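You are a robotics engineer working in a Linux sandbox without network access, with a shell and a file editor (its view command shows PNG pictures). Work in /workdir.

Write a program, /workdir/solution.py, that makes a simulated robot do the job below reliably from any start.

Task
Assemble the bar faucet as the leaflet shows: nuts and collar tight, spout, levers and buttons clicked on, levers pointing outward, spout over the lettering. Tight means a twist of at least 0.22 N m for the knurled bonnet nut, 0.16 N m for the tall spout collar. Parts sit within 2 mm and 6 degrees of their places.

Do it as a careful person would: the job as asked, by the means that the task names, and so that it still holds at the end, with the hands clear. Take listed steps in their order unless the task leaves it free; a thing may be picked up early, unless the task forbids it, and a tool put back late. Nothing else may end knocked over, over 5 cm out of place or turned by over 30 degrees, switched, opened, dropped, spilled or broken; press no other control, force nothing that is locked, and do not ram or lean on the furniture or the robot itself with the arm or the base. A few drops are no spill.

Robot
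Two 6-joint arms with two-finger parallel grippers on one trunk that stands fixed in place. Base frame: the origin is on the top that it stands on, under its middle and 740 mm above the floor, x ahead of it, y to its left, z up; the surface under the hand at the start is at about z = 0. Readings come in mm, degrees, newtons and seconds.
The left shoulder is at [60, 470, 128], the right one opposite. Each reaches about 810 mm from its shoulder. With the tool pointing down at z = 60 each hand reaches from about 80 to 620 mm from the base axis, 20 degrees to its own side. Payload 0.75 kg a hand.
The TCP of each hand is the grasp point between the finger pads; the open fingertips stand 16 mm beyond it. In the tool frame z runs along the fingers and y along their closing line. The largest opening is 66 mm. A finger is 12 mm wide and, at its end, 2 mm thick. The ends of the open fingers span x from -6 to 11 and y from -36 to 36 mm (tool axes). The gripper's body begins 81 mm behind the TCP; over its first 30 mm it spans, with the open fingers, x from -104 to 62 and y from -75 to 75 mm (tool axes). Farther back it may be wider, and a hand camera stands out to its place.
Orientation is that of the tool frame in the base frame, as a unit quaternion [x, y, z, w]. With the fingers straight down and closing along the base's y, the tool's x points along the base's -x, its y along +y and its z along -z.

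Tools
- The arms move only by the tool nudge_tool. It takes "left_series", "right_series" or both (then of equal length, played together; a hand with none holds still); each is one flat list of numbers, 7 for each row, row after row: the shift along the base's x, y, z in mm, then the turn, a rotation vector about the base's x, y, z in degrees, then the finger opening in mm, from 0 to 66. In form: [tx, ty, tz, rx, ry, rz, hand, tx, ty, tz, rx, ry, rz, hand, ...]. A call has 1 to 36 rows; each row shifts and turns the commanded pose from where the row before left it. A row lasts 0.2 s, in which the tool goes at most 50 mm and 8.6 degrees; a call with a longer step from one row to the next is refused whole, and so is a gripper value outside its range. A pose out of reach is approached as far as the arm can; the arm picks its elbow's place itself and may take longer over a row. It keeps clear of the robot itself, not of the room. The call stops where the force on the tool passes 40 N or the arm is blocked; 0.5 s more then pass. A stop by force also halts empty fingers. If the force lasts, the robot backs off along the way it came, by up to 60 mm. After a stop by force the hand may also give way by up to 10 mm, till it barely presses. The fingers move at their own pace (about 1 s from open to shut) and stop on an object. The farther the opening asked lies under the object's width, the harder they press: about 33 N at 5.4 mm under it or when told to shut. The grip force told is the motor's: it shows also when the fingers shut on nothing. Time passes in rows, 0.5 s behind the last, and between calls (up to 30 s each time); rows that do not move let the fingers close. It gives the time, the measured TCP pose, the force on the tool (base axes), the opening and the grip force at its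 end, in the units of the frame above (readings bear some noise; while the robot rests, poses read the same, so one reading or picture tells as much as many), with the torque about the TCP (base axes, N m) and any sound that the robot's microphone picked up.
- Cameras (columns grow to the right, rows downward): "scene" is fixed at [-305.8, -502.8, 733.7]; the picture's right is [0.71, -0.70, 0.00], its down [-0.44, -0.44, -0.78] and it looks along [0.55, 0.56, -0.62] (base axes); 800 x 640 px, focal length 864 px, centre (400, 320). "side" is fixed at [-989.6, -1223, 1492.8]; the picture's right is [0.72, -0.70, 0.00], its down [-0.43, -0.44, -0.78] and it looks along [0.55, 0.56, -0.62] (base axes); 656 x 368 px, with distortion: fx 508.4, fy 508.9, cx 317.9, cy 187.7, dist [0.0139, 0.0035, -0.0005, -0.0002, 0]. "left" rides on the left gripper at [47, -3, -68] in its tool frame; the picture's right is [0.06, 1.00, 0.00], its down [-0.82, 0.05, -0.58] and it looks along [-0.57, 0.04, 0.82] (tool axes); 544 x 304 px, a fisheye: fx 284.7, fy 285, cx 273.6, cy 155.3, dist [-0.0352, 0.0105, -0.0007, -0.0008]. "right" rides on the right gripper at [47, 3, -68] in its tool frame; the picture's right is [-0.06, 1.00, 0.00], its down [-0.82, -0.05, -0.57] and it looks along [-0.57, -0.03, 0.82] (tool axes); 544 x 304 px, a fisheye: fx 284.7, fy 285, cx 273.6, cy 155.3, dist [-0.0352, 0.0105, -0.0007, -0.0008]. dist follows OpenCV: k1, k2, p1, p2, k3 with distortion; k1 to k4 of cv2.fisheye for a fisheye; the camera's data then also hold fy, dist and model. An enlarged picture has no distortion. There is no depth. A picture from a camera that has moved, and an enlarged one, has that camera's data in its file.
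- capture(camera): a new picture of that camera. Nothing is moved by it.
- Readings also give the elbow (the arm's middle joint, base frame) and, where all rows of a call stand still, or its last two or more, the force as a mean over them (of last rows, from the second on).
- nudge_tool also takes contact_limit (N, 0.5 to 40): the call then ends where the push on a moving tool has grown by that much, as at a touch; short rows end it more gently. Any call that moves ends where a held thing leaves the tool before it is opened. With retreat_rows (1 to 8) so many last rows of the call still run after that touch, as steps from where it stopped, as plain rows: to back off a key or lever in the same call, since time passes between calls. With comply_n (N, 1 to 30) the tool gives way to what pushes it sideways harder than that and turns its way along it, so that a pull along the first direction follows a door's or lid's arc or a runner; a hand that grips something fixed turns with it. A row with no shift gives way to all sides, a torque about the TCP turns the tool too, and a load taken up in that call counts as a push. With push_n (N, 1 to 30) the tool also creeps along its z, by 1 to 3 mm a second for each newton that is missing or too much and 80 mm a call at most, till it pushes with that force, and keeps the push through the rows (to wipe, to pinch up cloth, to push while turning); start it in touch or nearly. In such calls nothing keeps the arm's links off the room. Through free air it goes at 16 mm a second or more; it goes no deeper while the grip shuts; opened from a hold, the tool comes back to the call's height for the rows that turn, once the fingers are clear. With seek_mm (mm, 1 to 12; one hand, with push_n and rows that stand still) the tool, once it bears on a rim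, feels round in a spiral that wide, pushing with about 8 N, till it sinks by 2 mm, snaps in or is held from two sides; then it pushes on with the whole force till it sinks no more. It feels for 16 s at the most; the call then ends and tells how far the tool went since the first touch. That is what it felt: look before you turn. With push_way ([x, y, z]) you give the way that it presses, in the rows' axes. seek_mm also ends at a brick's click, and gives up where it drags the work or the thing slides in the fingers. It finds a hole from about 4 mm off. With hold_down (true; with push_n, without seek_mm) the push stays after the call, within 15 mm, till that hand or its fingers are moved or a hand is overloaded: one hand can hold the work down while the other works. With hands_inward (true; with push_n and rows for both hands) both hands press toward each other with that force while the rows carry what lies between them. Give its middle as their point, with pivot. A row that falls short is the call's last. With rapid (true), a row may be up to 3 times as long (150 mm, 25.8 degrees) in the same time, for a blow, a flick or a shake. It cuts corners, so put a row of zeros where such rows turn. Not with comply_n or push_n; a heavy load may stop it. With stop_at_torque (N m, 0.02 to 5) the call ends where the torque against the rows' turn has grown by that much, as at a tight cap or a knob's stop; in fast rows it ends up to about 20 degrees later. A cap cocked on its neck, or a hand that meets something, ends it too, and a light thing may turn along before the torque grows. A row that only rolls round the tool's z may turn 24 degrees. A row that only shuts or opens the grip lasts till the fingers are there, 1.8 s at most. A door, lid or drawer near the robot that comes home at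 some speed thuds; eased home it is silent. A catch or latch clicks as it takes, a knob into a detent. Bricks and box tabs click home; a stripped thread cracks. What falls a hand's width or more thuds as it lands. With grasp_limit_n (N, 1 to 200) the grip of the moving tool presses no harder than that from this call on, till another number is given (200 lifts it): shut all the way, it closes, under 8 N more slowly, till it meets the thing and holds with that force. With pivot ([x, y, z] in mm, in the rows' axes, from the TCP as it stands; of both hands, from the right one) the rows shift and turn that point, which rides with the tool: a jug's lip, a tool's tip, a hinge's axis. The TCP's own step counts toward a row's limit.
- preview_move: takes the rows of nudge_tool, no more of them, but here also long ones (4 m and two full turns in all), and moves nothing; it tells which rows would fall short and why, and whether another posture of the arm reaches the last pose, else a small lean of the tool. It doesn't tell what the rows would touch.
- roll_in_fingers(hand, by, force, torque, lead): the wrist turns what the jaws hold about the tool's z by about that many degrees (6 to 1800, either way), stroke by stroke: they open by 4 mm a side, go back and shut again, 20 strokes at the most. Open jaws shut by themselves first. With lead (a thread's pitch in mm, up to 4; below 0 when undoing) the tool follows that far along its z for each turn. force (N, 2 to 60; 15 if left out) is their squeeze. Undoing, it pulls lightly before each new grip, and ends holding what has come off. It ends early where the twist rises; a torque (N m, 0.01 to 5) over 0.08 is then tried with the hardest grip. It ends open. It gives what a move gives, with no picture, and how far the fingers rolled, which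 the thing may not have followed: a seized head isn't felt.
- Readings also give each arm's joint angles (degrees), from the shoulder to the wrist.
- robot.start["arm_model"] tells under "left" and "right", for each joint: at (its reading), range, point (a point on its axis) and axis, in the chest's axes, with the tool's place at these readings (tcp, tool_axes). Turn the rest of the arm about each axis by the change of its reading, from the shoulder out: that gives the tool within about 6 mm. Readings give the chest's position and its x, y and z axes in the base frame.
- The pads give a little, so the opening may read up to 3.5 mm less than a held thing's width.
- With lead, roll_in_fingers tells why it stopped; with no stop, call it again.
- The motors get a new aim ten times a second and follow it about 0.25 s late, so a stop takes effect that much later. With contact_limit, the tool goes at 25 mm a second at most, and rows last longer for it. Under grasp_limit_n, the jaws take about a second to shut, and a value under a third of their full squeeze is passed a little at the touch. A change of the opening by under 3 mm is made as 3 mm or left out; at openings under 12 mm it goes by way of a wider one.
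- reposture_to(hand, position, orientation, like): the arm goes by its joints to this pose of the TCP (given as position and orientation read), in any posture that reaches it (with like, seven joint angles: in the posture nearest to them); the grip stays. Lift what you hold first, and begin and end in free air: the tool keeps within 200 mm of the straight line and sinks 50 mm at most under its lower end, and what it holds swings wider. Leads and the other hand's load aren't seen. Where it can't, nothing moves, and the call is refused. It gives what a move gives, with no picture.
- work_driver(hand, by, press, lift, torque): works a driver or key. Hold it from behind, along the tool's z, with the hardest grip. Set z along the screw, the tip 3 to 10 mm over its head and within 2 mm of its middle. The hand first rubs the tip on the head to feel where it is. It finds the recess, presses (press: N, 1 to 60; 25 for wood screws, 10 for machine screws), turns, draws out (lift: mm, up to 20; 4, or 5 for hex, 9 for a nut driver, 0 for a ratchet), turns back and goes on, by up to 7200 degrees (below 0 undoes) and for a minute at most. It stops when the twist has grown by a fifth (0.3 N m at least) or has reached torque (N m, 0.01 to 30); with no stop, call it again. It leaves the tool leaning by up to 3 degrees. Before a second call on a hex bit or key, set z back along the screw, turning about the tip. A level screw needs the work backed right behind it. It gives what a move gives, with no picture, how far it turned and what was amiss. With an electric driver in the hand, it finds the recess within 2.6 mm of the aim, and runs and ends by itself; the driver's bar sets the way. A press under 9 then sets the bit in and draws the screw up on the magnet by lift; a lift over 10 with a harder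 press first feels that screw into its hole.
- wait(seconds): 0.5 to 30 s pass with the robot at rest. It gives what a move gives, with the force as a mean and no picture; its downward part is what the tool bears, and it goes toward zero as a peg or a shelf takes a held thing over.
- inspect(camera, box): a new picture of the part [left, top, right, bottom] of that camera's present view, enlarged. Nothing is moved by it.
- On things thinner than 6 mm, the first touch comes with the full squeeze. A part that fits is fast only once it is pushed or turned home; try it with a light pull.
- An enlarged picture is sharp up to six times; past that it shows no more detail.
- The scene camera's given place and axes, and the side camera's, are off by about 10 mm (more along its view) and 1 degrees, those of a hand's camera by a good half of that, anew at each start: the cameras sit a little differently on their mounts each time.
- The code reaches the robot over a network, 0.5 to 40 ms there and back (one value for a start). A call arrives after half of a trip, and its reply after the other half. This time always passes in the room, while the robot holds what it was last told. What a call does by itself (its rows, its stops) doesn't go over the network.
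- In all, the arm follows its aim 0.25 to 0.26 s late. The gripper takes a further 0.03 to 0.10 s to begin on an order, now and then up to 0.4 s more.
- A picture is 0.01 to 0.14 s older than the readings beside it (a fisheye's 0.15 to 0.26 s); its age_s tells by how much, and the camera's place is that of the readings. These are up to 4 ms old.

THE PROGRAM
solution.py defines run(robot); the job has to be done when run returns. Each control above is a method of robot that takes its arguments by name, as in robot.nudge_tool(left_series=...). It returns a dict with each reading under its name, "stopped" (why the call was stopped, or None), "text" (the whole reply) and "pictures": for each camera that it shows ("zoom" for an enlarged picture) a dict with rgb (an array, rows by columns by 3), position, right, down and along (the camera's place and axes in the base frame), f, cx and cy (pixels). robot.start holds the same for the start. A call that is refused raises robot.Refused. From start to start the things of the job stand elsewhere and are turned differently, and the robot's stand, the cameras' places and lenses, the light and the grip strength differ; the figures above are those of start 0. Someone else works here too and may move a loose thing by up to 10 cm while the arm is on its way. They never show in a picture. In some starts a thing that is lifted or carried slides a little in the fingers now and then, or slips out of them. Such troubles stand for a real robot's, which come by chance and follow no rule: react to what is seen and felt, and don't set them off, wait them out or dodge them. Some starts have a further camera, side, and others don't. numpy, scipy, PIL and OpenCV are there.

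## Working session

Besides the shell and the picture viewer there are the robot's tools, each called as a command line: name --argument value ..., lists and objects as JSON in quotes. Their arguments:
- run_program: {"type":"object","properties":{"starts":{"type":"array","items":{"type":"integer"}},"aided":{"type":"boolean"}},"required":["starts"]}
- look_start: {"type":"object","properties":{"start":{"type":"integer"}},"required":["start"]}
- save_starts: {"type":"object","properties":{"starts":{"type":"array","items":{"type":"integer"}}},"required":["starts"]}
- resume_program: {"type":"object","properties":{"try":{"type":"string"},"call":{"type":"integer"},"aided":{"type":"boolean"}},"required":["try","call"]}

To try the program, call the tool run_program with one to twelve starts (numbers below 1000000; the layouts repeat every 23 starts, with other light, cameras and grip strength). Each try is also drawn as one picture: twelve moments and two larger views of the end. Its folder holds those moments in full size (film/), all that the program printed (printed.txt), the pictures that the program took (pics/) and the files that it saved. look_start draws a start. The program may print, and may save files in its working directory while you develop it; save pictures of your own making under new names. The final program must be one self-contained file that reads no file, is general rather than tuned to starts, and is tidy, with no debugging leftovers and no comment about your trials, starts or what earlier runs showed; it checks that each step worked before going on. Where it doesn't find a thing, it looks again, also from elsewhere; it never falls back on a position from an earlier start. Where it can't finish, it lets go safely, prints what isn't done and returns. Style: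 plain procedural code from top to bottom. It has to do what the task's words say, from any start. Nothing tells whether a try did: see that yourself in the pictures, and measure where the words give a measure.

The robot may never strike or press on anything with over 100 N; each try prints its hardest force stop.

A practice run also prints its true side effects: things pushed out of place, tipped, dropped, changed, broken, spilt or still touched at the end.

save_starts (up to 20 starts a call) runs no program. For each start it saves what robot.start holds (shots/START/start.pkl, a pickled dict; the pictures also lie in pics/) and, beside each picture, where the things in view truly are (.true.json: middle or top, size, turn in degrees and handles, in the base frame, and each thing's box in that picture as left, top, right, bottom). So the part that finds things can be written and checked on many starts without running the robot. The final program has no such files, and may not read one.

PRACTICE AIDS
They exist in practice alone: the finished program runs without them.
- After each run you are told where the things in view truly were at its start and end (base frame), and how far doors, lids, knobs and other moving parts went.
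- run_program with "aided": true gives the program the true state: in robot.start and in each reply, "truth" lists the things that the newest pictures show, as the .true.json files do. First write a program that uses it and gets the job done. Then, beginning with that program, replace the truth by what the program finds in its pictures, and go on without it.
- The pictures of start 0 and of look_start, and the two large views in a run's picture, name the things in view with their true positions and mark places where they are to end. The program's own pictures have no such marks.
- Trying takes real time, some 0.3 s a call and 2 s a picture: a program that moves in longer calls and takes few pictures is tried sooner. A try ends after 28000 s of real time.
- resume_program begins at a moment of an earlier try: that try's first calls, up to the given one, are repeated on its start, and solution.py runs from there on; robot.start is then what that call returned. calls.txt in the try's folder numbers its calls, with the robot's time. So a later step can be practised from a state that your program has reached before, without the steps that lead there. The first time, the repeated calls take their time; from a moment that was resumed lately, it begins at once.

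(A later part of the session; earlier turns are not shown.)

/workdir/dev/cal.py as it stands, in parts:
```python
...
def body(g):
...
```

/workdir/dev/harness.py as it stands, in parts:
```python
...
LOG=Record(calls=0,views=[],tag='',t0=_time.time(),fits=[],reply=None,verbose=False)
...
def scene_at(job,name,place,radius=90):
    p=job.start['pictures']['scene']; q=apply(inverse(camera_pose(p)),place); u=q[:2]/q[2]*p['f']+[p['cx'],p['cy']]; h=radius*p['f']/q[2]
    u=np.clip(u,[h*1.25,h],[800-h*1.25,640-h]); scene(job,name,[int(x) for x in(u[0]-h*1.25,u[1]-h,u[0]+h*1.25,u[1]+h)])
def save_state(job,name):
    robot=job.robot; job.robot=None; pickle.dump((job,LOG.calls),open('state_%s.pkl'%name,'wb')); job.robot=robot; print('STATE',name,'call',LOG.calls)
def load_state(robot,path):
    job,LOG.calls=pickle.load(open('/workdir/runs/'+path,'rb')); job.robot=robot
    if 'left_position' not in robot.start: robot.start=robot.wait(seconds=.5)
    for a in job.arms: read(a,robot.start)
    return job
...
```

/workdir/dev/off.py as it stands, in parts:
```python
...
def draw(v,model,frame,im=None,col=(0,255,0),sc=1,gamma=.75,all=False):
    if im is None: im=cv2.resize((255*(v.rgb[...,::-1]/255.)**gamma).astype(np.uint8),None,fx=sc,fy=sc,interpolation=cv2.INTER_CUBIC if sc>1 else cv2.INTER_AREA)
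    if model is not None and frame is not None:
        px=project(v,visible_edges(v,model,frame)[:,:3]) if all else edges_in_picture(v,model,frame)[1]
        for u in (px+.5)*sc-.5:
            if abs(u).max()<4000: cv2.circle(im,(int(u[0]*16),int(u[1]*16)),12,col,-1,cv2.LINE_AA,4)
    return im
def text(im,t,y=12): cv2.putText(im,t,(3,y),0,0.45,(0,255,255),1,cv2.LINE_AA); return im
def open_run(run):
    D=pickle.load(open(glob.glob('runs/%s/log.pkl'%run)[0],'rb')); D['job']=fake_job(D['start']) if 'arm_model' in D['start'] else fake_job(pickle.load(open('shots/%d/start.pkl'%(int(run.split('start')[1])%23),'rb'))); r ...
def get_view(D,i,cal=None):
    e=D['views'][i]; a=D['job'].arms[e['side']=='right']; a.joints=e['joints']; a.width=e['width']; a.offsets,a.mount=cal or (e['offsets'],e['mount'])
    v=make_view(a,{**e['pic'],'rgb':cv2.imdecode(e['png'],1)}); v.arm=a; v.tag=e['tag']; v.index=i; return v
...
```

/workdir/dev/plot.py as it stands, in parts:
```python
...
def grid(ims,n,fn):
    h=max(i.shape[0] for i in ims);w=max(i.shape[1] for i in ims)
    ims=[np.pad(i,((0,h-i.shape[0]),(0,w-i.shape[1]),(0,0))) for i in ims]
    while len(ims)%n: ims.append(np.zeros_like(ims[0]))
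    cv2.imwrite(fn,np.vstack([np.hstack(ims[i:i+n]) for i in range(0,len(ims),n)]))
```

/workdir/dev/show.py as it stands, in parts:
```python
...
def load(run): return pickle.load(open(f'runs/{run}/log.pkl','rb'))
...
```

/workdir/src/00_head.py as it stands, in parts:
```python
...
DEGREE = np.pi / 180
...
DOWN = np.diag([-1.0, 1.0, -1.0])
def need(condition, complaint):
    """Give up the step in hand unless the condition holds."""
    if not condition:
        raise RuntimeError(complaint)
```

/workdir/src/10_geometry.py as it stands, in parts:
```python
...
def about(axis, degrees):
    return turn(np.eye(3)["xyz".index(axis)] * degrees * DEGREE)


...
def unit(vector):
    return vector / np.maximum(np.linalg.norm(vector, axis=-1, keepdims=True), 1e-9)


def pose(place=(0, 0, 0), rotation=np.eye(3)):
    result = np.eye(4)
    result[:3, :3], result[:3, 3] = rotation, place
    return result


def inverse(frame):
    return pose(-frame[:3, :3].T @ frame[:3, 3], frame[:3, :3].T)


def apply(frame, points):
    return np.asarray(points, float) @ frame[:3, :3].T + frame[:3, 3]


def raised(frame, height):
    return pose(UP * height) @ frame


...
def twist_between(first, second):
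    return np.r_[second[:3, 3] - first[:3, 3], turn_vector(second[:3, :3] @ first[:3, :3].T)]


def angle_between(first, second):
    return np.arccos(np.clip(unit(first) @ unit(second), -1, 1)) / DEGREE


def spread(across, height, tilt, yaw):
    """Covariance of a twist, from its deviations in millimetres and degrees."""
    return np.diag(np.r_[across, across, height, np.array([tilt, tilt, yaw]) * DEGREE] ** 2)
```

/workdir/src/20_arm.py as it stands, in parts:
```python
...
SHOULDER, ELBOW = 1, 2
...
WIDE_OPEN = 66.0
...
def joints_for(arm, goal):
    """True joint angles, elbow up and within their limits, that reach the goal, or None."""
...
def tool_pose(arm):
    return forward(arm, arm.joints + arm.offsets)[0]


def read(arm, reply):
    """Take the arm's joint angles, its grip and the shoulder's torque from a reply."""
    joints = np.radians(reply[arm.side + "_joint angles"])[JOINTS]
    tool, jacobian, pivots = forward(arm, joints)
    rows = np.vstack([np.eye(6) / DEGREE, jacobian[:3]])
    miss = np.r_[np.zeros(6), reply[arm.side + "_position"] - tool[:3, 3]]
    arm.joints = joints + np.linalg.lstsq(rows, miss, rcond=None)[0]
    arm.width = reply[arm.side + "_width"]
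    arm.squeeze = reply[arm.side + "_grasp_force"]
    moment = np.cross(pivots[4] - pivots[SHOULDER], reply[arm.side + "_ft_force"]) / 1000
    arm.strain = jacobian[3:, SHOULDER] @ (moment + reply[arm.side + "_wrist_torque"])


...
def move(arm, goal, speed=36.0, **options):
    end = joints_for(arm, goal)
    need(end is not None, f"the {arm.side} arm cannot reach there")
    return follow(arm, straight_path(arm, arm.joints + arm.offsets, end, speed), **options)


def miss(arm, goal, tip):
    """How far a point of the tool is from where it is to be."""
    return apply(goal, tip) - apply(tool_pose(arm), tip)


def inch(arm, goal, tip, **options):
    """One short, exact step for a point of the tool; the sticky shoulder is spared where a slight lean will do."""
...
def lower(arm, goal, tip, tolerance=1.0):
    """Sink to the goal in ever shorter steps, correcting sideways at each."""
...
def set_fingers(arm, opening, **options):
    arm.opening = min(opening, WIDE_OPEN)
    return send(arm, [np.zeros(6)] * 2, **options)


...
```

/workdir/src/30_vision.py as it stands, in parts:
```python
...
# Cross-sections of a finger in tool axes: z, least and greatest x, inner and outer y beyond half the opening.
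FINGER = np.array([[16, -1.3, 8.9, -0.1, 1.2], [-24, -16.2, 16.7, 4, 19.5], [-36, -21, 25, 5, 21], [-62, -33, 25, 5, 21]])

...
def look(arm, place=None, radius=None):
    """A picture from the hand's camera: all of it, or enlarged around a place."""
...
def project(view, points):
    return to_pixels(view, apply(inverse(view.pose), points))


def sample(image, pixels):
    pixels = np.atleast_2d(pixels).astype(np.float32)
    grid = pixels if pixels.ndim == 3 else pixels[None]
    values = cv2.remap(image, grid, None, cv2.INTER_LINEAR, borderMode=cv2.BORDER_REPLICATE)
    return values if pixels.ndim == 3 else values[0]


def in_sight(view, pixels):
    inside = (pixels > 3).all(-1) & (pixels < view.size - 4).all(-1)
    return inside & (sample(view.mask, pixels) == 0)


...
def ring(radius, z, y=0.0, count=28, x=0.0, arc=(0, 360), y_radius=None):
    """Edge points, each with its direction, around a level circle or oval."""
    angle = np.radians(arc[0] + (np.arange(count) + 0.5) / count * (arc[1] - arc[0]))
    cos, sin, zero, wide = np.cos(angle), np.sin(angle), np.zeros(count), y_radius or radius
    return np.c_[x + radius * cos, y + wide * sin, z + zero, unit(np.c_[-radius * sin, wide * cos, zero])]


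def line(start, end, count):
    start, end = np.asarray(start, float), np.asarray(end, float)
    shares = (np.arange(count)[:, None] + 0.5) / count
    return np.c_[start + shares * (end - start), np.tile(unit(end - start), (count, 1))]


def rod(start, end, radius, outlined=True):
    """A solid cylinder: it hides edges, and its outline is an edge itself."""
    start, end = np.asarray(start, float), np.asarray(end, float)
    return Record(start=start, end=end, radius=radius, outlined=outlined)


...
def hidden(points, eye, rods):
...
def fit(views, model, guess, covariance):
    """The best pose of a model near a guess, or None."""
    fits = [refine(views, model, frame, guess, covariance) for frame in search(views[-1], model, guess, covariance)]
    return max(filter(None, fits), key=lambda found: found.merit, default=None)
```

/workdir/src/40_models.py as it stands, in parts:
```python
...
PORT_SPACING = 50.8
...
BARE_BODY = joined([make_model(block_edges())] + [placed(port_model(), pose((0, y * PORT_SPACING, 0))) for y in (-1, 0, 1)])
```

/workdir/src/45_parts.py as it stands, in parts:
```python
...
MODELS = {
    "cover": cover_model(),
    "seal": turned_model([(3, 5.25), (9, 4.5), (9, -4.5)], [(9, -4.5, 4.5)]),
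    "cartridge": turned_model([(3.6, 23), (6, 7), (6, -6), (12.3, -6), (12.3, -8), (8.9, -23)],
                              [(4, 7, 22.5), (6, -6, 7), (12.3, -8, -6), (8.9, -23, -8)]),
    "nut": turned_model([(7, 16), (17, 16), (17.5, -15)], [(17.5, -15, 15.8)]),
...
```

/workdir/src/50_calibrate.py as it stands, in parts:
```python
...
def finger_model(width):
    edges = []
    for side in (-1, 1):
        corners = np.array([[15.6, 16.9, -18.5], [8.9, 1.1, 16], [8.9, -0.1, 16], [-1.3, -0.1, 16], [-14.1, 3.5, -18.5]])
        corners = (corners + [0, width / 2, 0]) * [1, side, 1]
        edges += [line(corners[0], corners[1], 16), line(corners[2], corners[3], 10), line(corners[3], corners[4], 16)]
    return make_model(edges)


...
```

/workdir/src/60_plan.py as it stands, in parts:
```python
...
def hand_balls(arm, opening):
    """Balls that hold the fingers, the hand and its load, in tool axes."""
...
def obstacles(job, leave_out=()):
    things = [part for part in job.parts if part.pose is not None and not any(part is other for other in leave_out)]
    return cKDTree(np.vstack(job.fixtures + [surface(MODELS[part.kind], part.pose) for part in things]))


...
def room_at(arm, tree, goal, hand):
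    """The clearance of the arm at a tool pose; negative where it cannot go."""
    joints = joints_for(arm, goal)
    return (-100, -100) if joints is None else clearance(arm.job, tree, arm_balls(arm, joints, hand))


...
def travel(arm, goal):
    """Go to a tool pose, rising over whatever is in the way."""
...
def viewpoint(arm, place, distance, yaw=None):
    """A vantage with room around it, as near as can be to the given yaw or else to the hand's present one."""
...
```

```bash
cd /workdir; python - <<'E'
p='src/50_calibrate.py'; s=open(p).read()
s=s.replace("[[15.6, 16.9, -18.5], [8.9, 1.1, 16], [8.9, -0.1, 16], [-1.3, -0.1, 16], [-14.1, 3.5, -18.5]]","[[15.3, 16.9, -19.8], [8.6, 1.1, 14.7], [8.6, -0.1, 14.7], [-1.6, -0.1, 14.7], [-14.4, 3.5, -19.8]]")
open(p,'w').write(s)
p='src/30_vision.py'; s=open(p).read()
s=s.replace("[[16, -1.3, 8.9, -0.1, 1.2], [-24, -16.2, 16.7, 4, 19.5],","[[15, -1.6, 8.6, -0.1, 1.2], [-25, -16.4, 16.4, 4, 19.5],")
open(p,'w').write(s)
p='src/20_arm.py'; s=open(p).read()
s=s.replace('''    moment = np.cross(pivots[4] - pivots[SHOULDER], reply[arm.side + "_ft_force"]) / 1000
    arm.strain = jacobian[3:, SHOULDER] @ (moment + reply[arm.side + "_wrist_torque"])
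''','''    moments = np.cross(pivots[4] - pivots, reply[arm.side + "_ft_force"]) / 1000 + reply[arm.side + "_wrist_torque"]
    arm.torques = (jacobian[3:].T * moments).sum(1)
''').replace("arm.strain","arm.torques[SHOULDER]").replace("its grip and the shoulder's torque","its grip and the torques on its joints")
open(p,'w').write(s)
E
cat >> src/45_parts.py <<'E'

ANY_WAY = range(0, 360, 15)


def kind(half, width, hold, reach, squeeze=200, yaws=ANY_WAY, pitches=(0, 15, -15, 30, -30), shifts=(0,), pad=3.3):
    """How a part is handled: half its height, its width and height where it is pinched, and how far it reaches out."""
    return Record(half=half, width=width, hold=hold, reach=reach, squeeze=squeeze, yaws=yaws, pitches=pitches,
                  shifts=shifts, pinch=np.array([pad, 0, 12]))


KINDS = {
    "cover": kind(8, 50, -1, 80, yaws=(90, 270), shifts=(0, 25, -25)),
    "seal": kind(5.25, 18, 2.75, 10, squeeze=12),
    "cartridge": kind(23, 12, 0.5, 24),
    "nut": kind(16, 35, 2, 22, pad=0.5),
    "collar": kind(22, 35, 5, 26, pad=0.5, pitches=(0, 15, -15, 30, -30, 45, -45)),
    "lever": kind(14, 28, 0, 64, yaws=(-40, -20, 0, 20, 40, 140, 160, 180, 200, 220)),
    "button": kind(5.5, 16, 3.5, 10, squeeze=20),
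    "spout": kind(0, 16, 40, 130, yaws=(50, 70, 90, 110, 130, 230, 250, 270, 290, 310), pitches=(40, -40, 55, -55)),
}
E
cat > src/70_handle.py <<'E'

# ---------------------------------------------------------------- picking up and setting down

def in_axes(rotation, covariance):
    both = np.kron(np.eye(2), rotation)
    return both @ covariance @ both.T


def sight_part(arm, part, covariance, earlier=()):
    """Look at a part and correct its pose; gives the picture, or None where the part is not seen."""
    view = look(arm, part.pose[:3, 3], KINDS[part.kind].reach + 22)
    found = fit([*earlier, view], MODELS[part.kind], part.pose, covariance)
    if found is None or found.score < 0.25:
        return None
    part.pose = found.pose
    return view


def grips(part):
    """Tool poses in the part's axes that pinch it with the closing line level, each with a cost."""
    spec = KINDS[part.kind]
    up = part.pose[2, :3]
    yaws = spec.yaws
    if up[2] < np.cos(10 * DEGREE) and part.kind != "cover":
        yaws = np.degrees(np.arctan2(up[1], up[0])) + np.array([0, 180])
    for yaw in yaws:
        for pitch in spec.pitches:
            for shift in spec.shifts:
                grip = pose((0, shift, spec.hold), about("z", yaw) @ about("y", pitch) @ DOWN) @ pose(-spec.pinch)
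                yield abs(pitch) * 0.6 + abs(shift) * 0.3 + 0.3 * angle_between(-grip[:3, 2], up), grip


def opening_for(part):
    return min(KINDS[part.kind].width + 20, WIDE_OPEN)


def ease(arm, tree, goal, hand, over=35):
    """How well a tool pose and the way down to it keep clear of things; negative where they do not."""
    room, height = room_at(arm, tree, goal, hand)
    if room > 0:
        room = min(room, room_at(arm, tree, raised(goal, over), hand)[0])
    return -1 if height < 1.5 or room < 3 else min(room, 22)


def choose_grip(arm, part):
    tree, hand = obstacles(arm.job, [part]), hand_balls(arm, opening_for(part))
    choices = []
    for cost, grip in grips(part):
        room = ease(arm, tree, part.pose @ grip, hand)
        if room > 0:
            roll = abs(joints_for(arm, part.pose @ grip)[5]) / DEGREE
            choices.append((cost + 150 / room + 0.03 * roll, len(choices), grip))
    need(choices, f"no way to grip the {part.kind}")
    return min(choices)[2]


def sight_held(arm):
    """Look how the part lies between the fingers."""
    part, tool = arm.held, tool_pose(arm)
    view = look(arm, apply(tool, part.in_hand[:3, 3]), KINDS[part.kind].reach + 22)
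    doubt = in_axes(tool[:3, :3], np.diag(np.r_[2, 0.5, 2, np.radians([1, 4, 2])] ** 2))
    found = fit([view], MODELS[part.kind], view.tool @ part.in_hand, doubt)
    if found is None or found.score < 0.2:
        return False
    part.in_hand = inverse(view.tool) @ found.pose
    return True


def pick(arm, part, grip):
    spec = KINDS[part.kind]
    arm.opening = opening_for(part)
    travel(arm, raised(part.pose @ grip, 40))
    first = sight_part(arm, part, spread(3, 2, 1, 3))
    need(first, "lost")
    lower(arm, raised(part.pose @ grip, spec.half - spec.hold + 8), spec.pinch, 2.5)
    need(sight_part(arm, part, spread(1.5, 1.5, 1, 2), [first]), "lost")
    lower(arm, part.pose @ grip, spec.pinch)
    part.in_hand = inverse(tool_pose(arm)) @ part.pose
    part.in_hand[1, 3] = 0
    set_fingers(arm, 0, grasp_limit_n=spec.squeeze)
    arm.held, part.pose = part, None
    move(arm, raised(tool_pose(arm), 45), 20)
E
cat > dev/x3.py <<'E'
def park(a): travel(a,pose((260,260*a.outward,260),DOWN))
def st(a,t=''):
    T=tool_pose(a); print('  ',LOG.calls,t,'tcp',T[:3,3],'z',T[:3,2]*57.3,'w',a.width,a.squeeze,'tq',a.torques,'F',LOG.reply[a.side+'_ft_force'])
def held(a):
    b=a.held.in_hand.copy(); ok=sight_held(a); c=a.held.in_hand; print('   held',ok,round(LOG.fits[-1]['found'].score,2),c[:3,3],'axis',c[:3,2]*57.3,'moved',c[:3,3]-b[:3,3])
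def sight_body(a,model,cov=None):
    v=look(a,apply(a.body,(0,0,-20)),120); f=fit([v],model,a.body,spread(2,1,.2,1) if cov is None else cov)
    print('   body',round(f.score,2),f.count,twist_between(a.body,f.pose)*[1,1,1,57,57,57]); a.body=f.pose
def get(a,p):
    LOG.tag='get '+p.kind; a.opening=66
    travel(a,viewpoint(a,p.pose[:3,3],170)); t=p.pose.copy(); sight_part(a,p,spread(9,3,1,4)); print(p.name,p.pose[:3,3]-t[:3,3])
    pick(a,p,choose_grip(a,p)); st(a,'picked'); held(a)
def goal_for(a,seat,yaws):
    tree,hand=obstacles(a.job),hand_balls(a,a.width); ch=[]
    for y in yaws:
        g=a.body@seat@pose(rotation=about('z',y))@inverse(a.held.in_hand); j=joints_for(a,raised(g,45))
        if j is not None: ch.append((abs(j[5]),y))
    return pose(rotation=about('z',min(ch)[1]))
def experiment(robot):
    job=load_state(robot,'017_start0/state_cal.pkl'); job.start=pickle.load(open('/workdir/shots/0/start.pkl','rb')); L,R=job.arms
    for a in job.arms: a.mount=pose((-.3,0,-1.3))@a.mount
    a=L; p=job.parts[0]; get(a,p); scene_at(job,'held',tool_pose(a)[:3,3])
    LOG.tag='put'; seat=pose((0,0,8)); seat=seat@goal_for(a,seat,(0,180))
    G=lambda h: raised(a.body@seat@inverse(p.in_hand),h)
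    travel(a,G(45)); sight_body(a,BARE_BODY); held(a); tip=p.in_hand[:3,3]
    lower(a,G(4),tip); st(a,'hover'); print(miss(a,G(4),tip)); held(a)
    for h in(-4,-12,-20,-28,-36,-40):
        inch(a,G(h),tip); st(a,h); print(miss(a,G(h),tip))
    scene_at(job,'in',a.body[:3,3]); held(a)
    set_fingers(a,66); a.held=None; st(a,'open'); move(a,raised(tool_pose(a),70)); look(a,a.body[:3,3],100); scene_at(job,'done',a.body[:3,3])
    p.pose=a.body@pose((0,0,-28)); save_state(job,'cover')
    p=[q for q in job.parts if q.kind=='seal'][0]; get(a,p)
    LOG.tag='put'; seat=pose((0,PORT_SPACING,5.25)); seat=seat@goal_for(a,seat,range(0,360,15))
    travel(a,G(45)); sight_body(a,BARE_BODY); held(a); tip=p.in_hand[:3,3]
    lower(a,G(4),tip); st(a,'hover'); print(miss(a,G(4),tip)); look(a,apply(tool_pose(a),tip),35)
    for h in(-2,-4,-8):
        inch(a,G(h),tip); st(a,h); print(miss(a,G(h),tip))
    look(a,apply(tool_pose(a),tip),35); set_fingers(a,34); a.held=None; st(a,'open');look(a,apply(tool_pose(a),tip),35); move(a,raised(tool_pose(a),50)); look(a,apply(a.body,(0,50,0)),40)
    p.pose=None; save_state(job,'seal')
E
./mk dev/x3.py
cat > dev/sv.py <<'E'
# montage of a run's views: sv.py run [first [last]] ; draws the fits made on them
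exec(open('dev/off.py').read())
import os
D=open_run(sys.argv[1]); N=len(D['views']); sel=eval(sys.argv[2]) if len(sys.argv)>2 else range(N); S=int(sys.argv[3]) if len(sys.argv)>3 else 300; ims=[]
if isinstance(sel,str): sel=[i for i,e in enumerate(D['views']) if sel in e['tag']]
for i in sel:
    v=get_view(D,i%N); im=draw(v,None,None); t='%d #%d %s'%(i%N,D['views'][i]['call'],v.tag)
    for f in D['fits']:
        if i%N==f['views'][-1] and f['found']: draw(v,f['model'],f['found'].pose,im); t+=' %.2f'%f['found'].score
    ims.append(text(cv2.resize(im,(S,S*im.shape[0]//im.shape[1]),interpolation=cv2.INTER_AREA),t))
if len(sys.argv)<=4:
  for f in sorted(glob.glob('runs/%s/s_*.png'%sys.argv[1])): ims.append(text(cv2.resize(cv2.imread(f)[:,80:720],(S,S),interpolation=cv2.INTER_AREA),os.path.basename(f)))
grid(ims,max(1,1500//S),'m0.png')
E
```

```text
(no output)
```

resume_program --try "017_start0" --call 49

```text
start 0: the program ran to its end; ended at 134 s after 71 calls; force stops 0; side effects: none; picture: runs/018_start0/film.png
truly, at the start (base frame, mm): brass tap body middle [248.0, 7.0, 36.0], turned -88.0 degrees; chrome deck cover middle [385.0, 316.0, 18.0], turned 154.0 degrees; seat seal middle [196.0, 168.0, 15.0], turned 162.0 degrees; seat seal middle [324.0, 412.0, 5.0], turned 70.0 degrees; seat seal middle [429.0, 202.0, 5.0], turned 35.0 degrees; valve cartridge middle [263.0, 320.0, 33.0], turned -92.0 degrees; valve cartridge middle [151.0, -26.0, 23.0], turned 173.0 degrees; knurled bonnet nut middle [394.0, 91.0, 16.0], turned -113.0 degrees; knurled bonnet nut middle [290.0, -369.0, 21.0], turned 11.0 degrees; tall spout collar middle [325.0, -207.0, 28.0], turned 54.0 degrees; red banded lever middle [260.0, -202.0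, 24.0], turned -90.0 degrees; blue banded lever middle [193.0, -230.0, 24.0], turned -5.0 degrees; index button middle [380.0, -165.0, 16.0], turned -90.0 degrees; index button middle [380.0, -225.0, 16.0], turned -90.0 degrees; gooseneck spout middle [325.0, -310.0, 100.0], turned -90.0 degrees; spout parts board middle [285.0, -240.0, 27.0], turned -90.0 degrees
truly, at the end (base frame, mm): brass tap body middle [248.0, 7.0, 36.0], turned -88.0 degrees; chrome deck cover middle [249.0, 0.0, 72.0], turned 92.0 degrees; seat seal middle [246.0, 58.0, 73.0], turned 179.0 degrees; seat seal middle [324.0, 412.0, 5.0], turned 70.0 degrees; seat seal middle [429.0, 202.0, 5.0], turned 35.0 degrees; valve cartridge middle [263.0, 320.0, 33.0], turned -92.0 degrees; valve cartridge middle [151.0, -26.0, 23.0], turned 173.0 degrees; knurled bonnet nut middle [394.0, 91.0, 16.0], turned -113.0 degrees; knurled bonnet nut middle [290.0, -369.0, 21.0], turned 11.0 degrees; tall spout collar middle [325.0, -207.0, 28.0], turned 54.0 degrees; red banded lever middle [260.0, -202.0, 24.0], turned -90.0 degrees; blue banded lever middle [193.0, -230.0, 24.0], turned -5.0 degrees; index button middle [380.0, -165.0, 16.0], turned -90.0 degrees; index button middle [380.0, -225.0, 16.0], turned -90.0 degrees; gooseneck spout middle [325.0, -310.0, 100.0], turned -90.0 degrees; valve parts board middle [272.0, 274.0, 5.0], turned -92.0 degrees
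.72 -0.05] F [4.0, -13.7, 19.4]
[-0.15  0.43 -7.46]
   75 -20 tcp [243.62  -0.7   93.66] z [  0.87  -1.66 -57.27] w 49.1 32.9 tq [ 0.61 -4.94 -4.31  0.1   0.66  0.03] F [2.6, -10.3, 14.7]
[ -0.13   0.61 -15.3 ]
   76 -28 tcp [243.94  -1.2   93.32] z [  1.12  -2.28 -57.24] w 49.1 33.2 tq [ 0.74 -9.07 -4.85  0.12  0.69  0.12] F [-2.1, 0.6, 19.2]
[ -0.53   1.29 -22.92]
   77 -36 tcp [244.07  -2.61  93.09] z [  1.4   -3.3  -57.19] w 49.1 33.6 tq [  0.82 -10.34  -4.13   0.28   0.58   0.09] F [-5.6, 9.4, 18.5]
[ -0.74   3.   -30.61]
   78 -40 tcp [244.18  -4.29  92.97] z [  1.54  -3.7  -57.16] w 49.1 33.1 tq [  0.49 -11.98  -5.81   0.3    0.73   0.07] F [-3.2, 5.2, 23.7]
[ -0.89   4.8  -34.48]
   held True 0.49 [ 5.49 -0.24 15.68] axis [-10.78   1.22 -56.26] moved [ 1.08 -0.2  -1.03]
   #81 put left hand out of reach, approached as far as the arm can: row 1 (row 1: the arm can't take that pose from this posture; short by 0.0 mm and 3.0 degrees)
   81 open tcp [244.37  -4.28  92.96] z [  1.66  -3.69 -57.16] w 66.0 0.0 tq [ 0.09  0.96 -0.51  0.06  0.3  -0.01] F [2.5, -6.9, 1.1]
STATE cover call 84
seat seal [-4.08 -3.97  0.54]
   97 picked tcp [193.44 160.86  76.01] z [ -0.08   0.27 -57.3 ] w 16.8 10.1 tq [ 0.32  3.05  2.55 -0.05 -0.46 -0.  ] F [-1.3, 0.7, -10.9]
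   held True 0.71 [ 2.92 -0.31 13.3 ] axis [ -2.47  -0.68 -57.24] moved [ 0.11 -0.31 -0.89]
   body 0.59 234 [ 0.34 -0.31  0.07 -0.    0.01  0.03]
   held True 0.72 [ 2.91 -0.31 13.45] axis [ -2.85  -0.92 -57.22] moved [-0.01  0.    0.14]
   111 hover tcp [243.33  51.87 105.7 ] z [  0.88  -3.95 -57.16] w 16.8 10.4 tq [-0.07 -4.77  0.32  0.12 -0.08  0.1 ] F [-7.0, 15.6, 3.8]
[ 0.35  1.05 -9.32]
   113 -2 tcp [243.67  51.18 105.56] z [  1.32  -4.73 -57.09] w 16.8 10.6 tq [ 0.2  -7.8  -4.73  0.02  0.6   0.05] F [-0.8, 0.4, 18.8]
[ -0.09   1.92 -15.15]
   114 -4 tcp [243.68  51.17 105.62] z [  1.59  -5.07 -57.05] w 16.8 10.5 tq [ 0.37 -5.38 -4.61  0.07  0.6   0.07] F [1.7, -6.3, 16.2]
[ -0.17   2.   -17.2 ]
   115 -8 tcp [243.69  51.39 105.61] z [  1.8   -5.53 -57.  ] w 16.8 10.9 tq [  1.17 -10.38  -7.34  -0.22   0.84   0.01] F [-0.9, -4.8, 27.3]
[ -0.24   1.9  -21.17]
   #117 put left hand out of reach, approached as far as the arm can: row 1 (row 1: the arm can't take that pose from this posture; short by 0.0 mm and 3.0 degrees)
   117 open tcp [240.49  49.49 106.52] z [  1.49  -5.81 -56.99] w 33.8 0.1 tq [ 0.6  -0.49  0.17  0.1  -0.22  0.08] F [-2.5, 1.9, -0.5]
STATE seal call 120
calls 120 real 103 cpu 3
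```

```bash
cd /workdir; head -16 runs/018_start0/printed.txt; python dev/sv.py 018_start0
```

```text
chrome deck cover [-4.24 -3.21  6.41]
   63 picked tcp [382.38 310.59  82.12] z [ -1.61   0.64 -57.27] w 49.1 33.2 tq [-0.04  3.82  2.84  0.05 -0.43  0.05] F [-0.6, 0.3, -11.9]
   held True 0.5 [ 4.63 -0.07 11.3 ] axis [  0.95   0.19 -57.29] moved [ 0.62 -0.07  0.5 ]
   body 0.26 264 [ 0.37 -0.72  1.52 -0.07  0.07  0.06]
   held True 0.46 [ 4.7  -0.04 16.62] axis [  0.68   0.03 -57.3 ] moved [0.07 0.03 5.32]
   71 hover tcp [243.54  -0.99 101.28] z [ -0.2    0.86 -57.29] w 49.1 32.8 tq [ 0.85 -1.53 -1.88 -0.12  0.56  0.07] F [1.3, -8.4, 6.9]
[ 0.28 -0.11  0.79]
   held True 0.46 [ 4.41 -0.04 16.71] axis [  0.17   0.27 -57.3 ] moved [-0.28  0.01  0.1 ]
   73 -4 tcp [243.76  -1.1   96.17] z [ -0.14   0.62 -57.3 ] w 49.1 32.4 tq [ 0.48 -1.72 -2.02 -0.06  0.59  0.03] F [2.1, -8.2, 7.3]
[ 0.01  0.35 -1.99]
   74 -12 tcp [243.78  -0.9   93.72] z [  0.37  -0.35 -57.3 ] w 49.1 32.7 tq [ 0.66 -6.71 -5.81  0.2   0.72 -0.05] F [4.0, -13.7, 19.4]
[-0.15  0.43 -7.46]
   75 -20 tcp [243.62  -0.7   93.66] z [  0.87  -1.66 -57.27] w 49.1 32.9 tq [ 0.61 -4.94 -4.31  0.1   0.66  0.03] F [2.6, -10.3, 14.7]
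[ -0.13   0.61 -15.3 ]
   76 -28 tcp [243.94  -1.2   93.32] z [  1.12  -2.28 -57.24] w 49.1 33.2 tq [ 0.74 -9.07 -4.85  0.12  0.69  0.12] F [-2.1, 0.6, 19.2]
[ -0.53   1.29 -22.92]Traceback (most recent call last):
  File "/workdir/dev/sv.py", line 4, in <module>
    D=open_run(sys.argv[1]); N=len(D['views']); sel=eval(sys.argv[2]) if len(sys.argv)>2 else range(N); S=int(sys.argv[3]) if len(sys.argv)>3 else 300; ims=[]
  File "<string>", line 17, in open_run
  File "<string>", line 7, in fake_job
  File "<string>", line 106, in make_arm
KeyError: 'left'
```

View /workdir/m0.png

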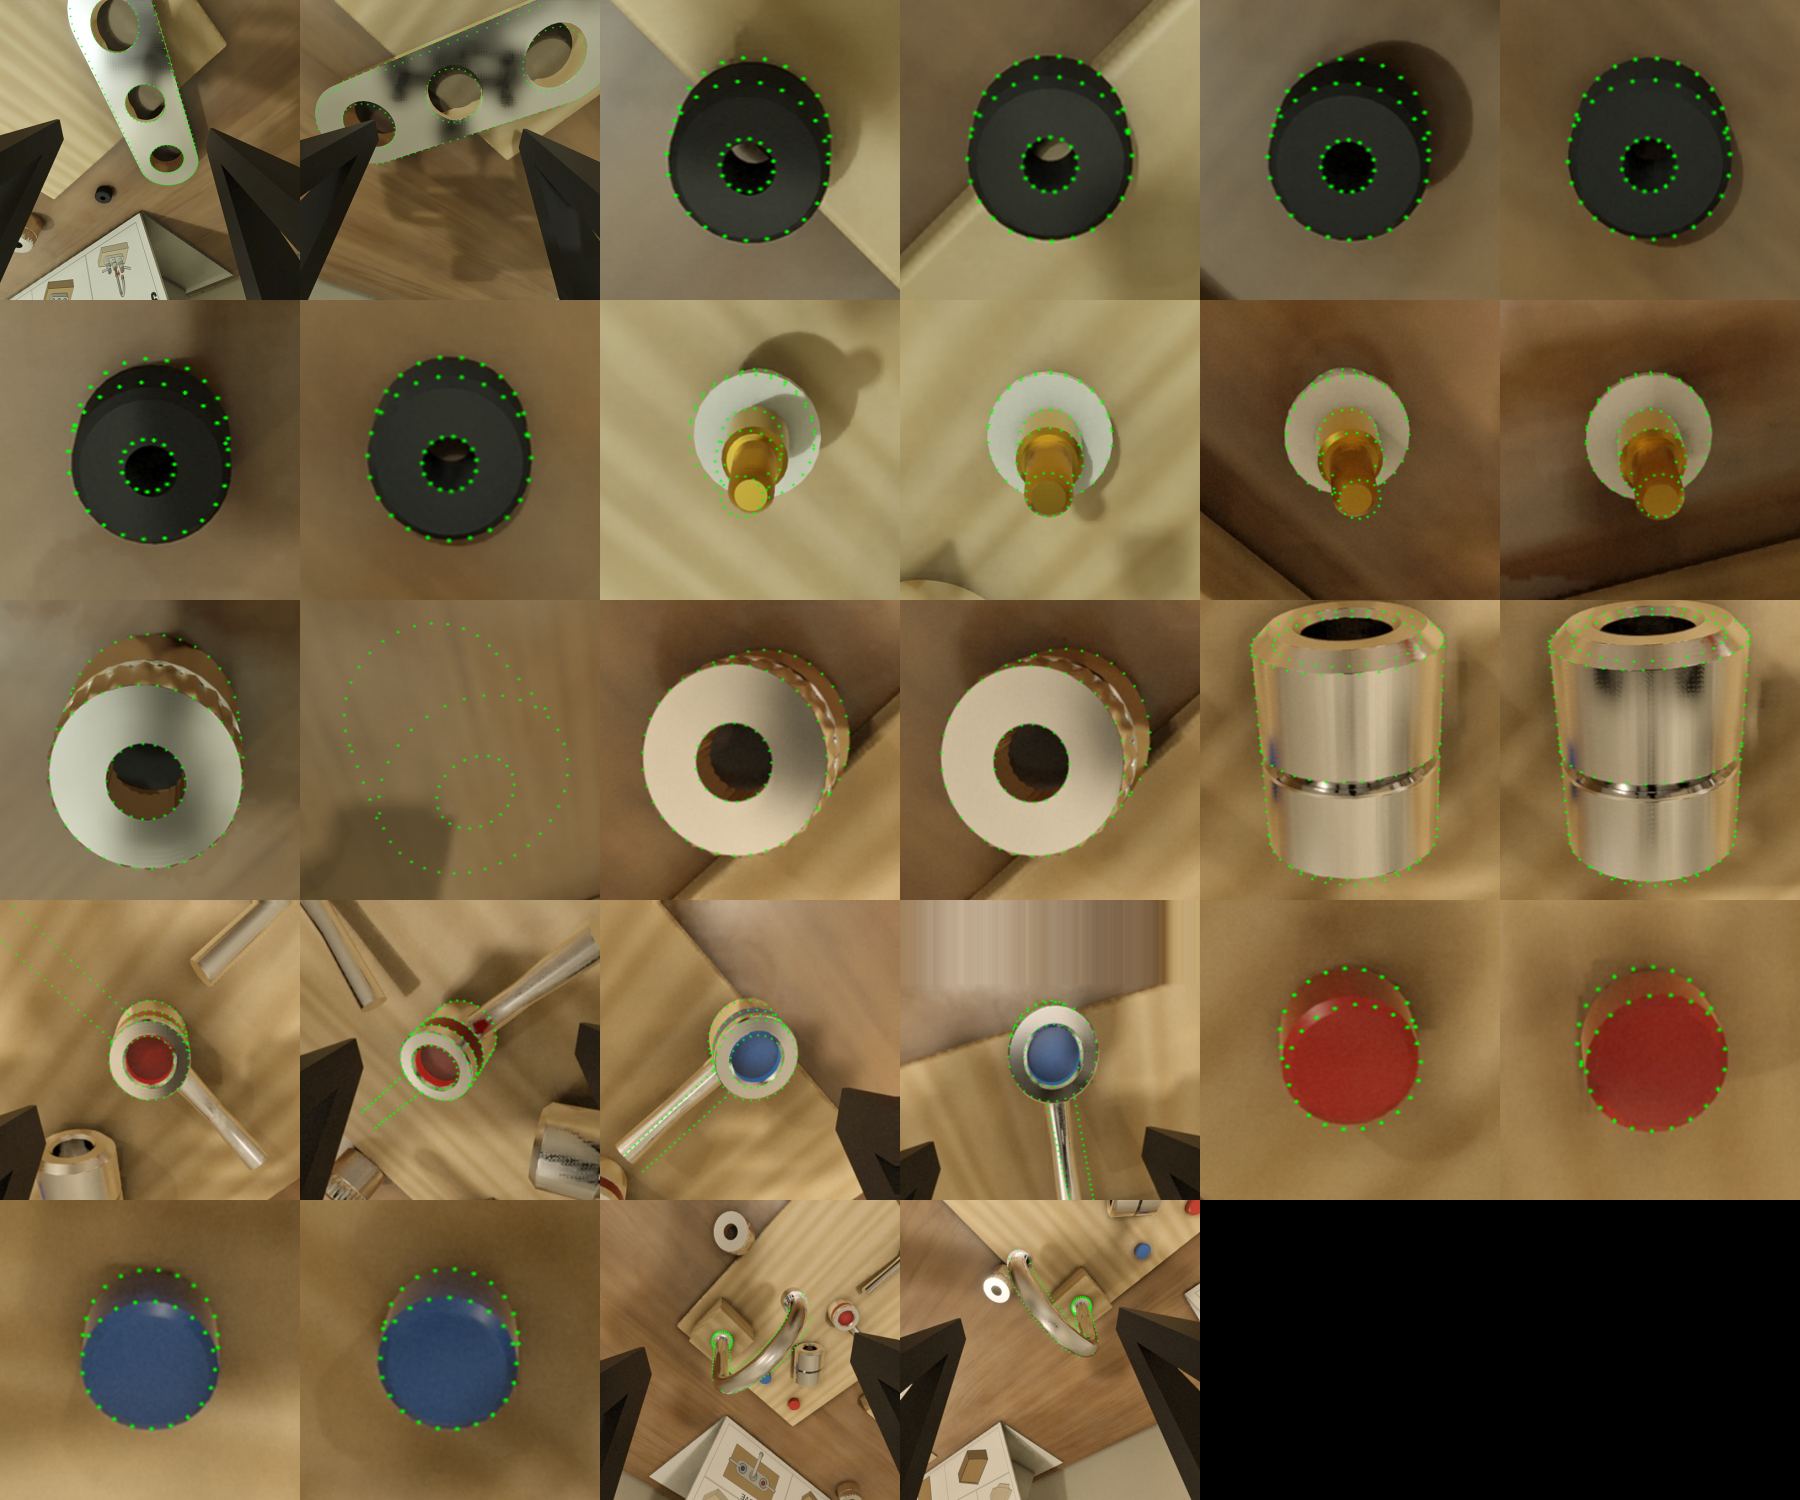

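```bash
cd /workdir; sed -i "s/if 'arm_model' in D\['start'\] else fake_job(pickle.load(open('shots\/%d\/start.pkl'%(int(run.split('start')\[1\])%23)/if 'left' in D['start'].get('pictures',{}) else fake_job(pickle.load(open('shots\/%d\/start.pkl'%(int(run.split('start')[1])%23)/" dev/off.py; rm m0.png; python dev/sv.py 018_start0
```

```text
(no output)
```

View /workdir/m0.png

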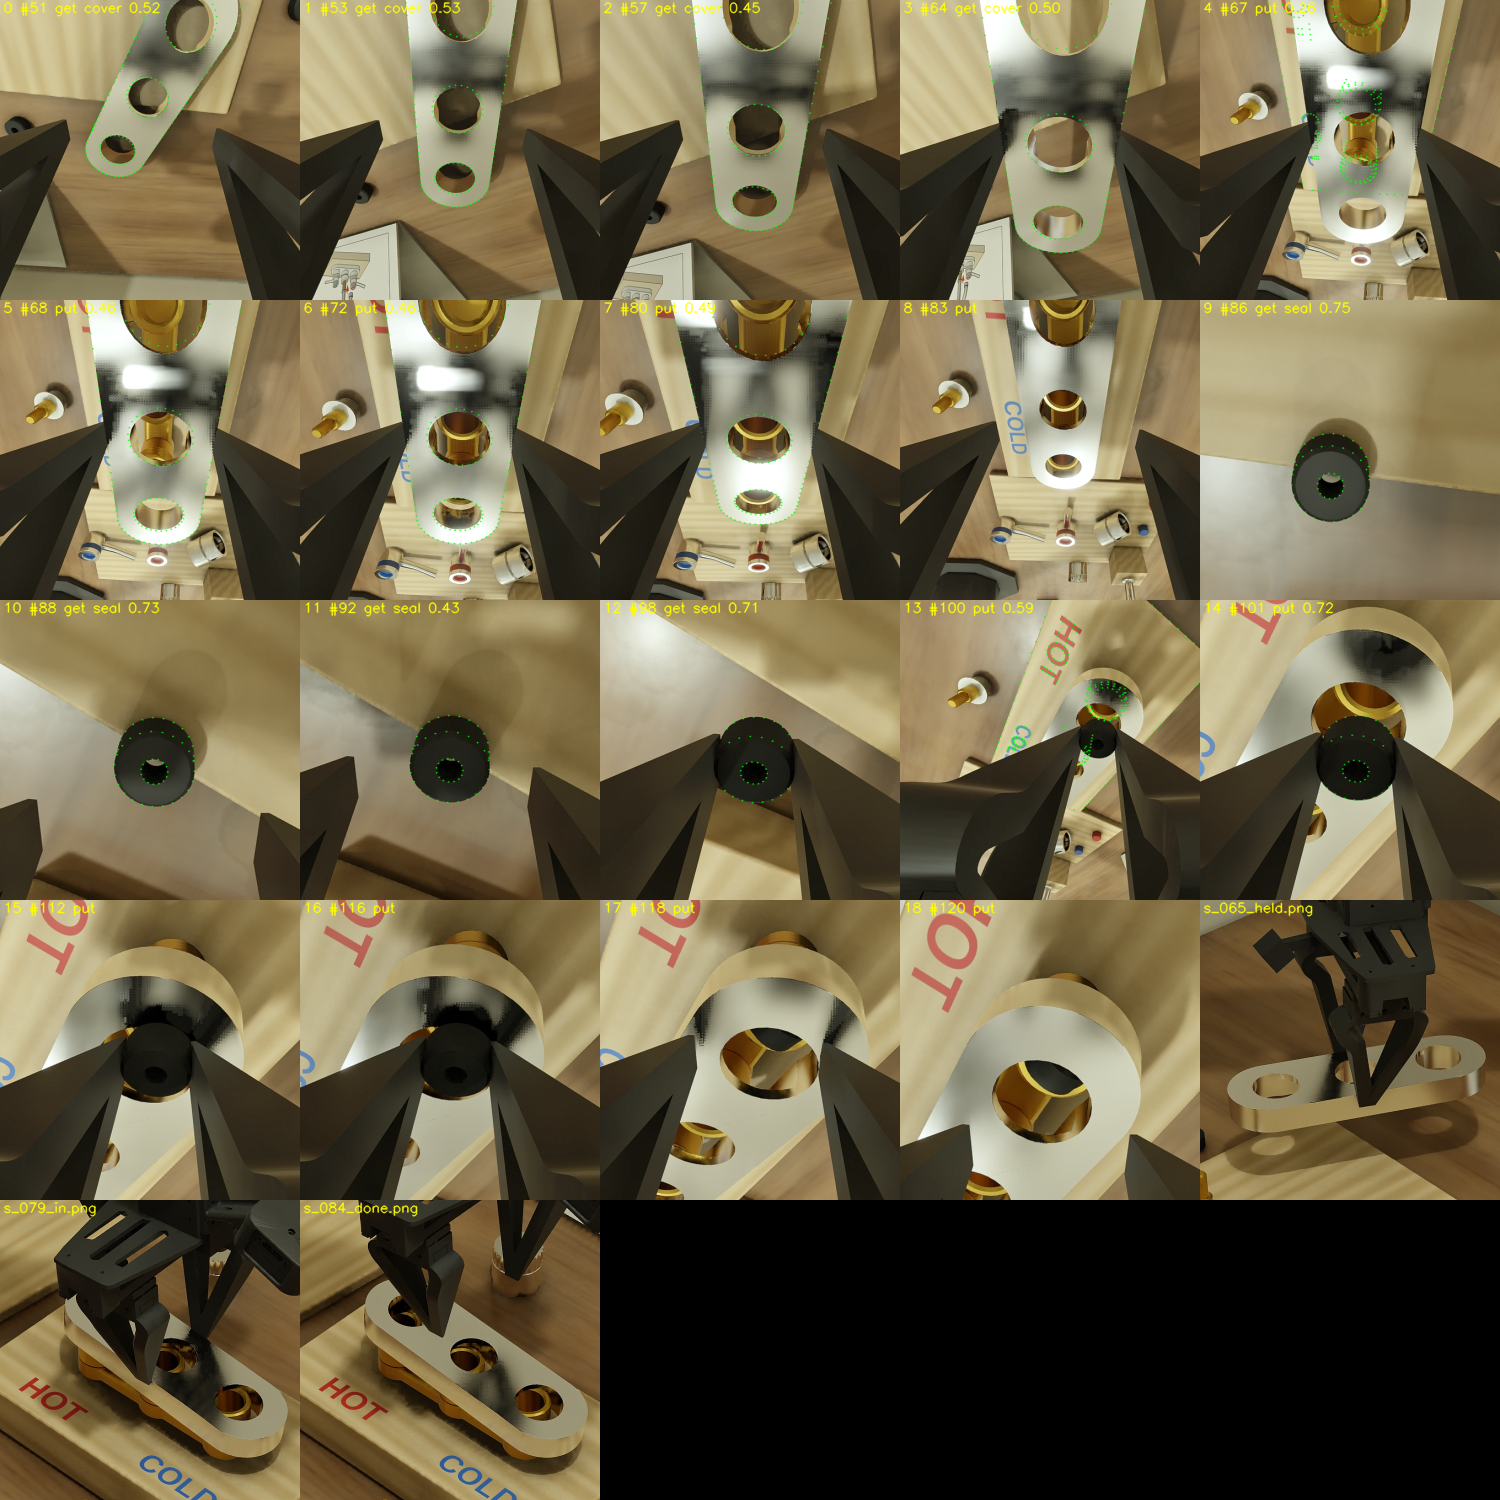

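```bash
cd /workdir; cat > dev/c5.py <<'E'
exec(open('dev/off.py').read())
# evidence maps (r,z) of ring edges for round parts; z prior from truth
def evidence(v,T,R,Z,rods):
    out=np.zeros((len(Z),len(R))); e=ring(1,0,count=48); eye=apply(inverse(T),v.pose[:3,3])
    gx,gy=[cv2.Sobel(v.image,-1,o,1-o,scale=1/8) for o in(1,0)]
    P=np.zeros((len(Z),len(R),48,3)); P[...,:2]=R[None,:,None,None]*e[:,:2]; P[...,2]=Z[:,None,None]
    u=project(v,apply(T,P.reshape(-1,3))); d=unit(project(v,apply(T,(P+.05*e[:,3:]).reshape(-1,3)))-u)
    U=u.reshape(-1,48,2); a=sample(gx,U).reshape(-1,3); b=sample(gy,U).reshape(-1,3)
    n=np.linalg.norm(a*d[:,1:]-b*d[:,:1],axis=1); t=np.linalg.norm(a*d[:,:1]+b*d[:,1:],axis=1); s=np.maximum(n-2*t-.004,0); s=s/(s+.03)
    vis=~hidden(P.reshape(-1,3),eye,rods)&in_sight(v,U).ravel()
    return (s*vis).reshape(len(Z),len(R),48).sum(2),vis.reshape(len(Z),len(R),48).sum(2)
ims=[]; data=[open_run(r) for r in('017_start0','017_start1')]
for kind_ in sys.argv[1].split(','):
    spec=KINDS[kind_]; m=MODELS[kind_]; st=.15 if spec.half<8 else .25
    R=np.arange(1,max(spec.width/2,12.5 if kind_=='cartridge' else 0)+2,st); Z=np.arange(spec.half+3,-spec.half-3,-st); S=0;N=0
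    rods=[rod(r.start+[0,0,1.2],r.end-[0,0,1.2],r.radius-.8) for r in m.rods if r.start[0]==0]
    for D in data:
        for i,p in enumerate(D['extra']):
            if p.kind!=kind_: continue
            for k,e in enumerate(D['views']):
                if e['tag']!='%s%d'%(p.kind,i): continue
                v=get_view(D,k); g=p.pose.copy(); tilt=p.truth['tilt']
                if kind_=='lever':
                    if 'red' in p.name: g=g@pose(rotation=about('z',180))
                    g=g@pose((-24.5,0,0))
                f=fit([v],m,g,spread(9,.7,.4 if tilt in(0,90) else tilt*.8,4))
                if f and f.score>.3: s,n=evidence(v,f.pose,R,Z,rods); S=S+s; N=N+n; print(kind_,round(f.score,2),round(f.pose[2,3]-g[2,3],1),end='; ')
    E=S/np.maximum(N,N.max()*.3); k=int(round(st*(28 if spec.half<8 else 16))); im=cv2.applyColorMap(cv2.resize(np.uint8(np.clip(E/E.max(),0,1)**1.5*255),None,fx=k,fy=k,interpolation=cv2.INTER_CUBIC),cv2.COLORMAP_INFERNO)
    for r in range(2,20,2): x=int(((r-R[0])/st+.5)*k); cv2.line(im,(x,0),(x,6),(255,255,255)); cv2.putText(im,str(r),(x-5,18),0,.35,(255,255,255))
    for z in range(-24,25,2): y=int(((Z[0]-z)/st+.5)*k); cv2.line(im,(0,y),(6,y),(255,255,255)); cv2.putText(im,str(z),(8,y+4),0,.35,(255,255,255))
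    ims.append(im); M=(E==cv2.dilate(E,np.ones((7,5))))&(E>.3*E.max()); print('\n',kind_,[(round(R[b],2),round(Z[a],2),round(E[a,b],2)) for a,b in zip(*np.nonzero(M))].__repr__().replace('np.float64',''))
h=max(i.shape[0] for i in ims); cv2.imwrite('m0.png',np.hstack([np.pad(i,((0,h-i.shape[0]),(0,4),(0,0))) for i in ims]))
E
rm -f m0.png; python dev/c5.py seal,button,cartridge,nut,lever,collar | sed 's/(\([-0-9.]*\))/\1/g'
```

```text
seal 0.75 -0.4; seal 0.77 -0.4; seal 0.71 -0.7; seal 0.75 -0.5; seal 0.73 -0.4; seal 0.76 -0.5; seal 0.75 -0.3; seal 0.75 -0.2; seal 0.71 -0.7; seal 0.77 -0.2; seal 0.32 -0.2; seal 0.64 -0.9; 
 seal [(8.2, 6.15, 0.58), (2.95, 5.4, 0.78), (8.05, 5.4, 0.59), (8.95, 4.35, 0.73), (8.35, 1.8, 0.28), (10.15, 0.9, 0.46), (9.1, -3.75, 0.7)]
button 0.41 0.1; button 0.38 0.3; button 0.35 0.7; button 0.45 0.2; button 0.37 -0.4; button 0.43 -0.1; button 0.38 0.7; button 0.49 0.9; 
 button [(7.15, 7.15, 0.45), (7.9, 4.75, 0.74), (7.15, 1.75, 0.44), (9.25, 1.0, 0.35), (8.35, 0.4, 0.28), (8.05, -4.7, 0.41), (7.15, -8.15, 0.35)]
cartridge 0.56 1.3; cartridge 0.6 1.3; cartridge 0.51 1.3; cartridge 0.56 1.1; cartridge 0.58 0.9; cartridge 0.55 0.8; cartridge 0.55 1.2; cartridge 0.51 0.1; 
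 cartridge [(2.75, 24.0, 0.69), (4.0, 22.0, 0.54), (3.75, 18.75, 0.25), (3.75, 17.25, 0.25), (4.0, 12.75, 0.26), (4.0, 11.5, 0.27), (5.5, 8.75, 0.51), (4.0, 8.0, 0.4), (6.0, 6.5, 0.8), (5.25, 3.75, 0.52), (7.5, -0.25, 0.3), (12.5, -5.75, 0.79), (6.0, -6.0, 0.57), (5.25, -9.25, 0.55), (10.75, -15.25, 0.58), (10.0, -18.25, 0.58), (9.75, -19.25, 0.61), (9.25, -21.5, 0.68), (7.25, -25.75, 0.37), (8.0, -25.75, 0.35)]
nut 0.68 -2.1; nut 0.69 -0.2; nut 0.75 -0.4; nut 0.85 -1.9; nut 0.76 -0.8; nut 0.75 -1.0; nut 0.75 -0.8; 
 nut [(7.0, 16.0, 0.95), (17.0, 16.0, 0.83), (17.5, 11.0, 0.46), (18.75, 11.0, 0.32), (18.0, 5.75, 0.66), (17.75, 4.0, 0.71), (16.75, -1.25, 0.47), (18.75, -6.75, 0.31), (17.75, -14.0, 0.59), (17.5, -15.5, 0.59)]
lever 0.53 1.2; lever 0.51 1.3; lever 0.53 0.8; lever 0.4 0.7; lever 0.52 0.3; lever 0.45 -0.1; lever 0.48 0.6; lever 0.51 0.9; 
 lever [(9.25, 13.75, 0.76), (13.5, 13.75, 0.78), (8.0, 12.5, 0.76), (13.5, 7.25, 0.68), (14.0, 3.0, 0.63), (14.25, -13.0, 0.57), (14.0, -14.5, 0.57)]
collar 0.4 0.9; collar 0.44 0.9; collar 0.4 -0.8; collar 0.41 -0.7; 
 collar [(3.75, 24.5, 0.27), (5.5, 24.0, 0.26), (7.5, 23.25, 0.22), (9.0, 22.75, 0.23), (10.25, 22.25, 0.23), (17.25, 19.25, 0.66), (17.25, 1.0, 0.58), (17.5, -2.0, 0.57), (14.5, -21.5, 0.27), (15.5, -21.5, 0.26), (17.5, -22.0, 0.38), (1.0, -22.25, 0.22), (8.5, -23.25, 0.37), (1.5, -23.5, 0.38), (3.0, -23.5, 0.34), (4.5, -23.75, 0.39), (6.5, -24.0, 0.56), (8.75, -24.75, 0.33), (9.75, -24.75, 0.42), (14.5, -24.75, 0.39)]
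```

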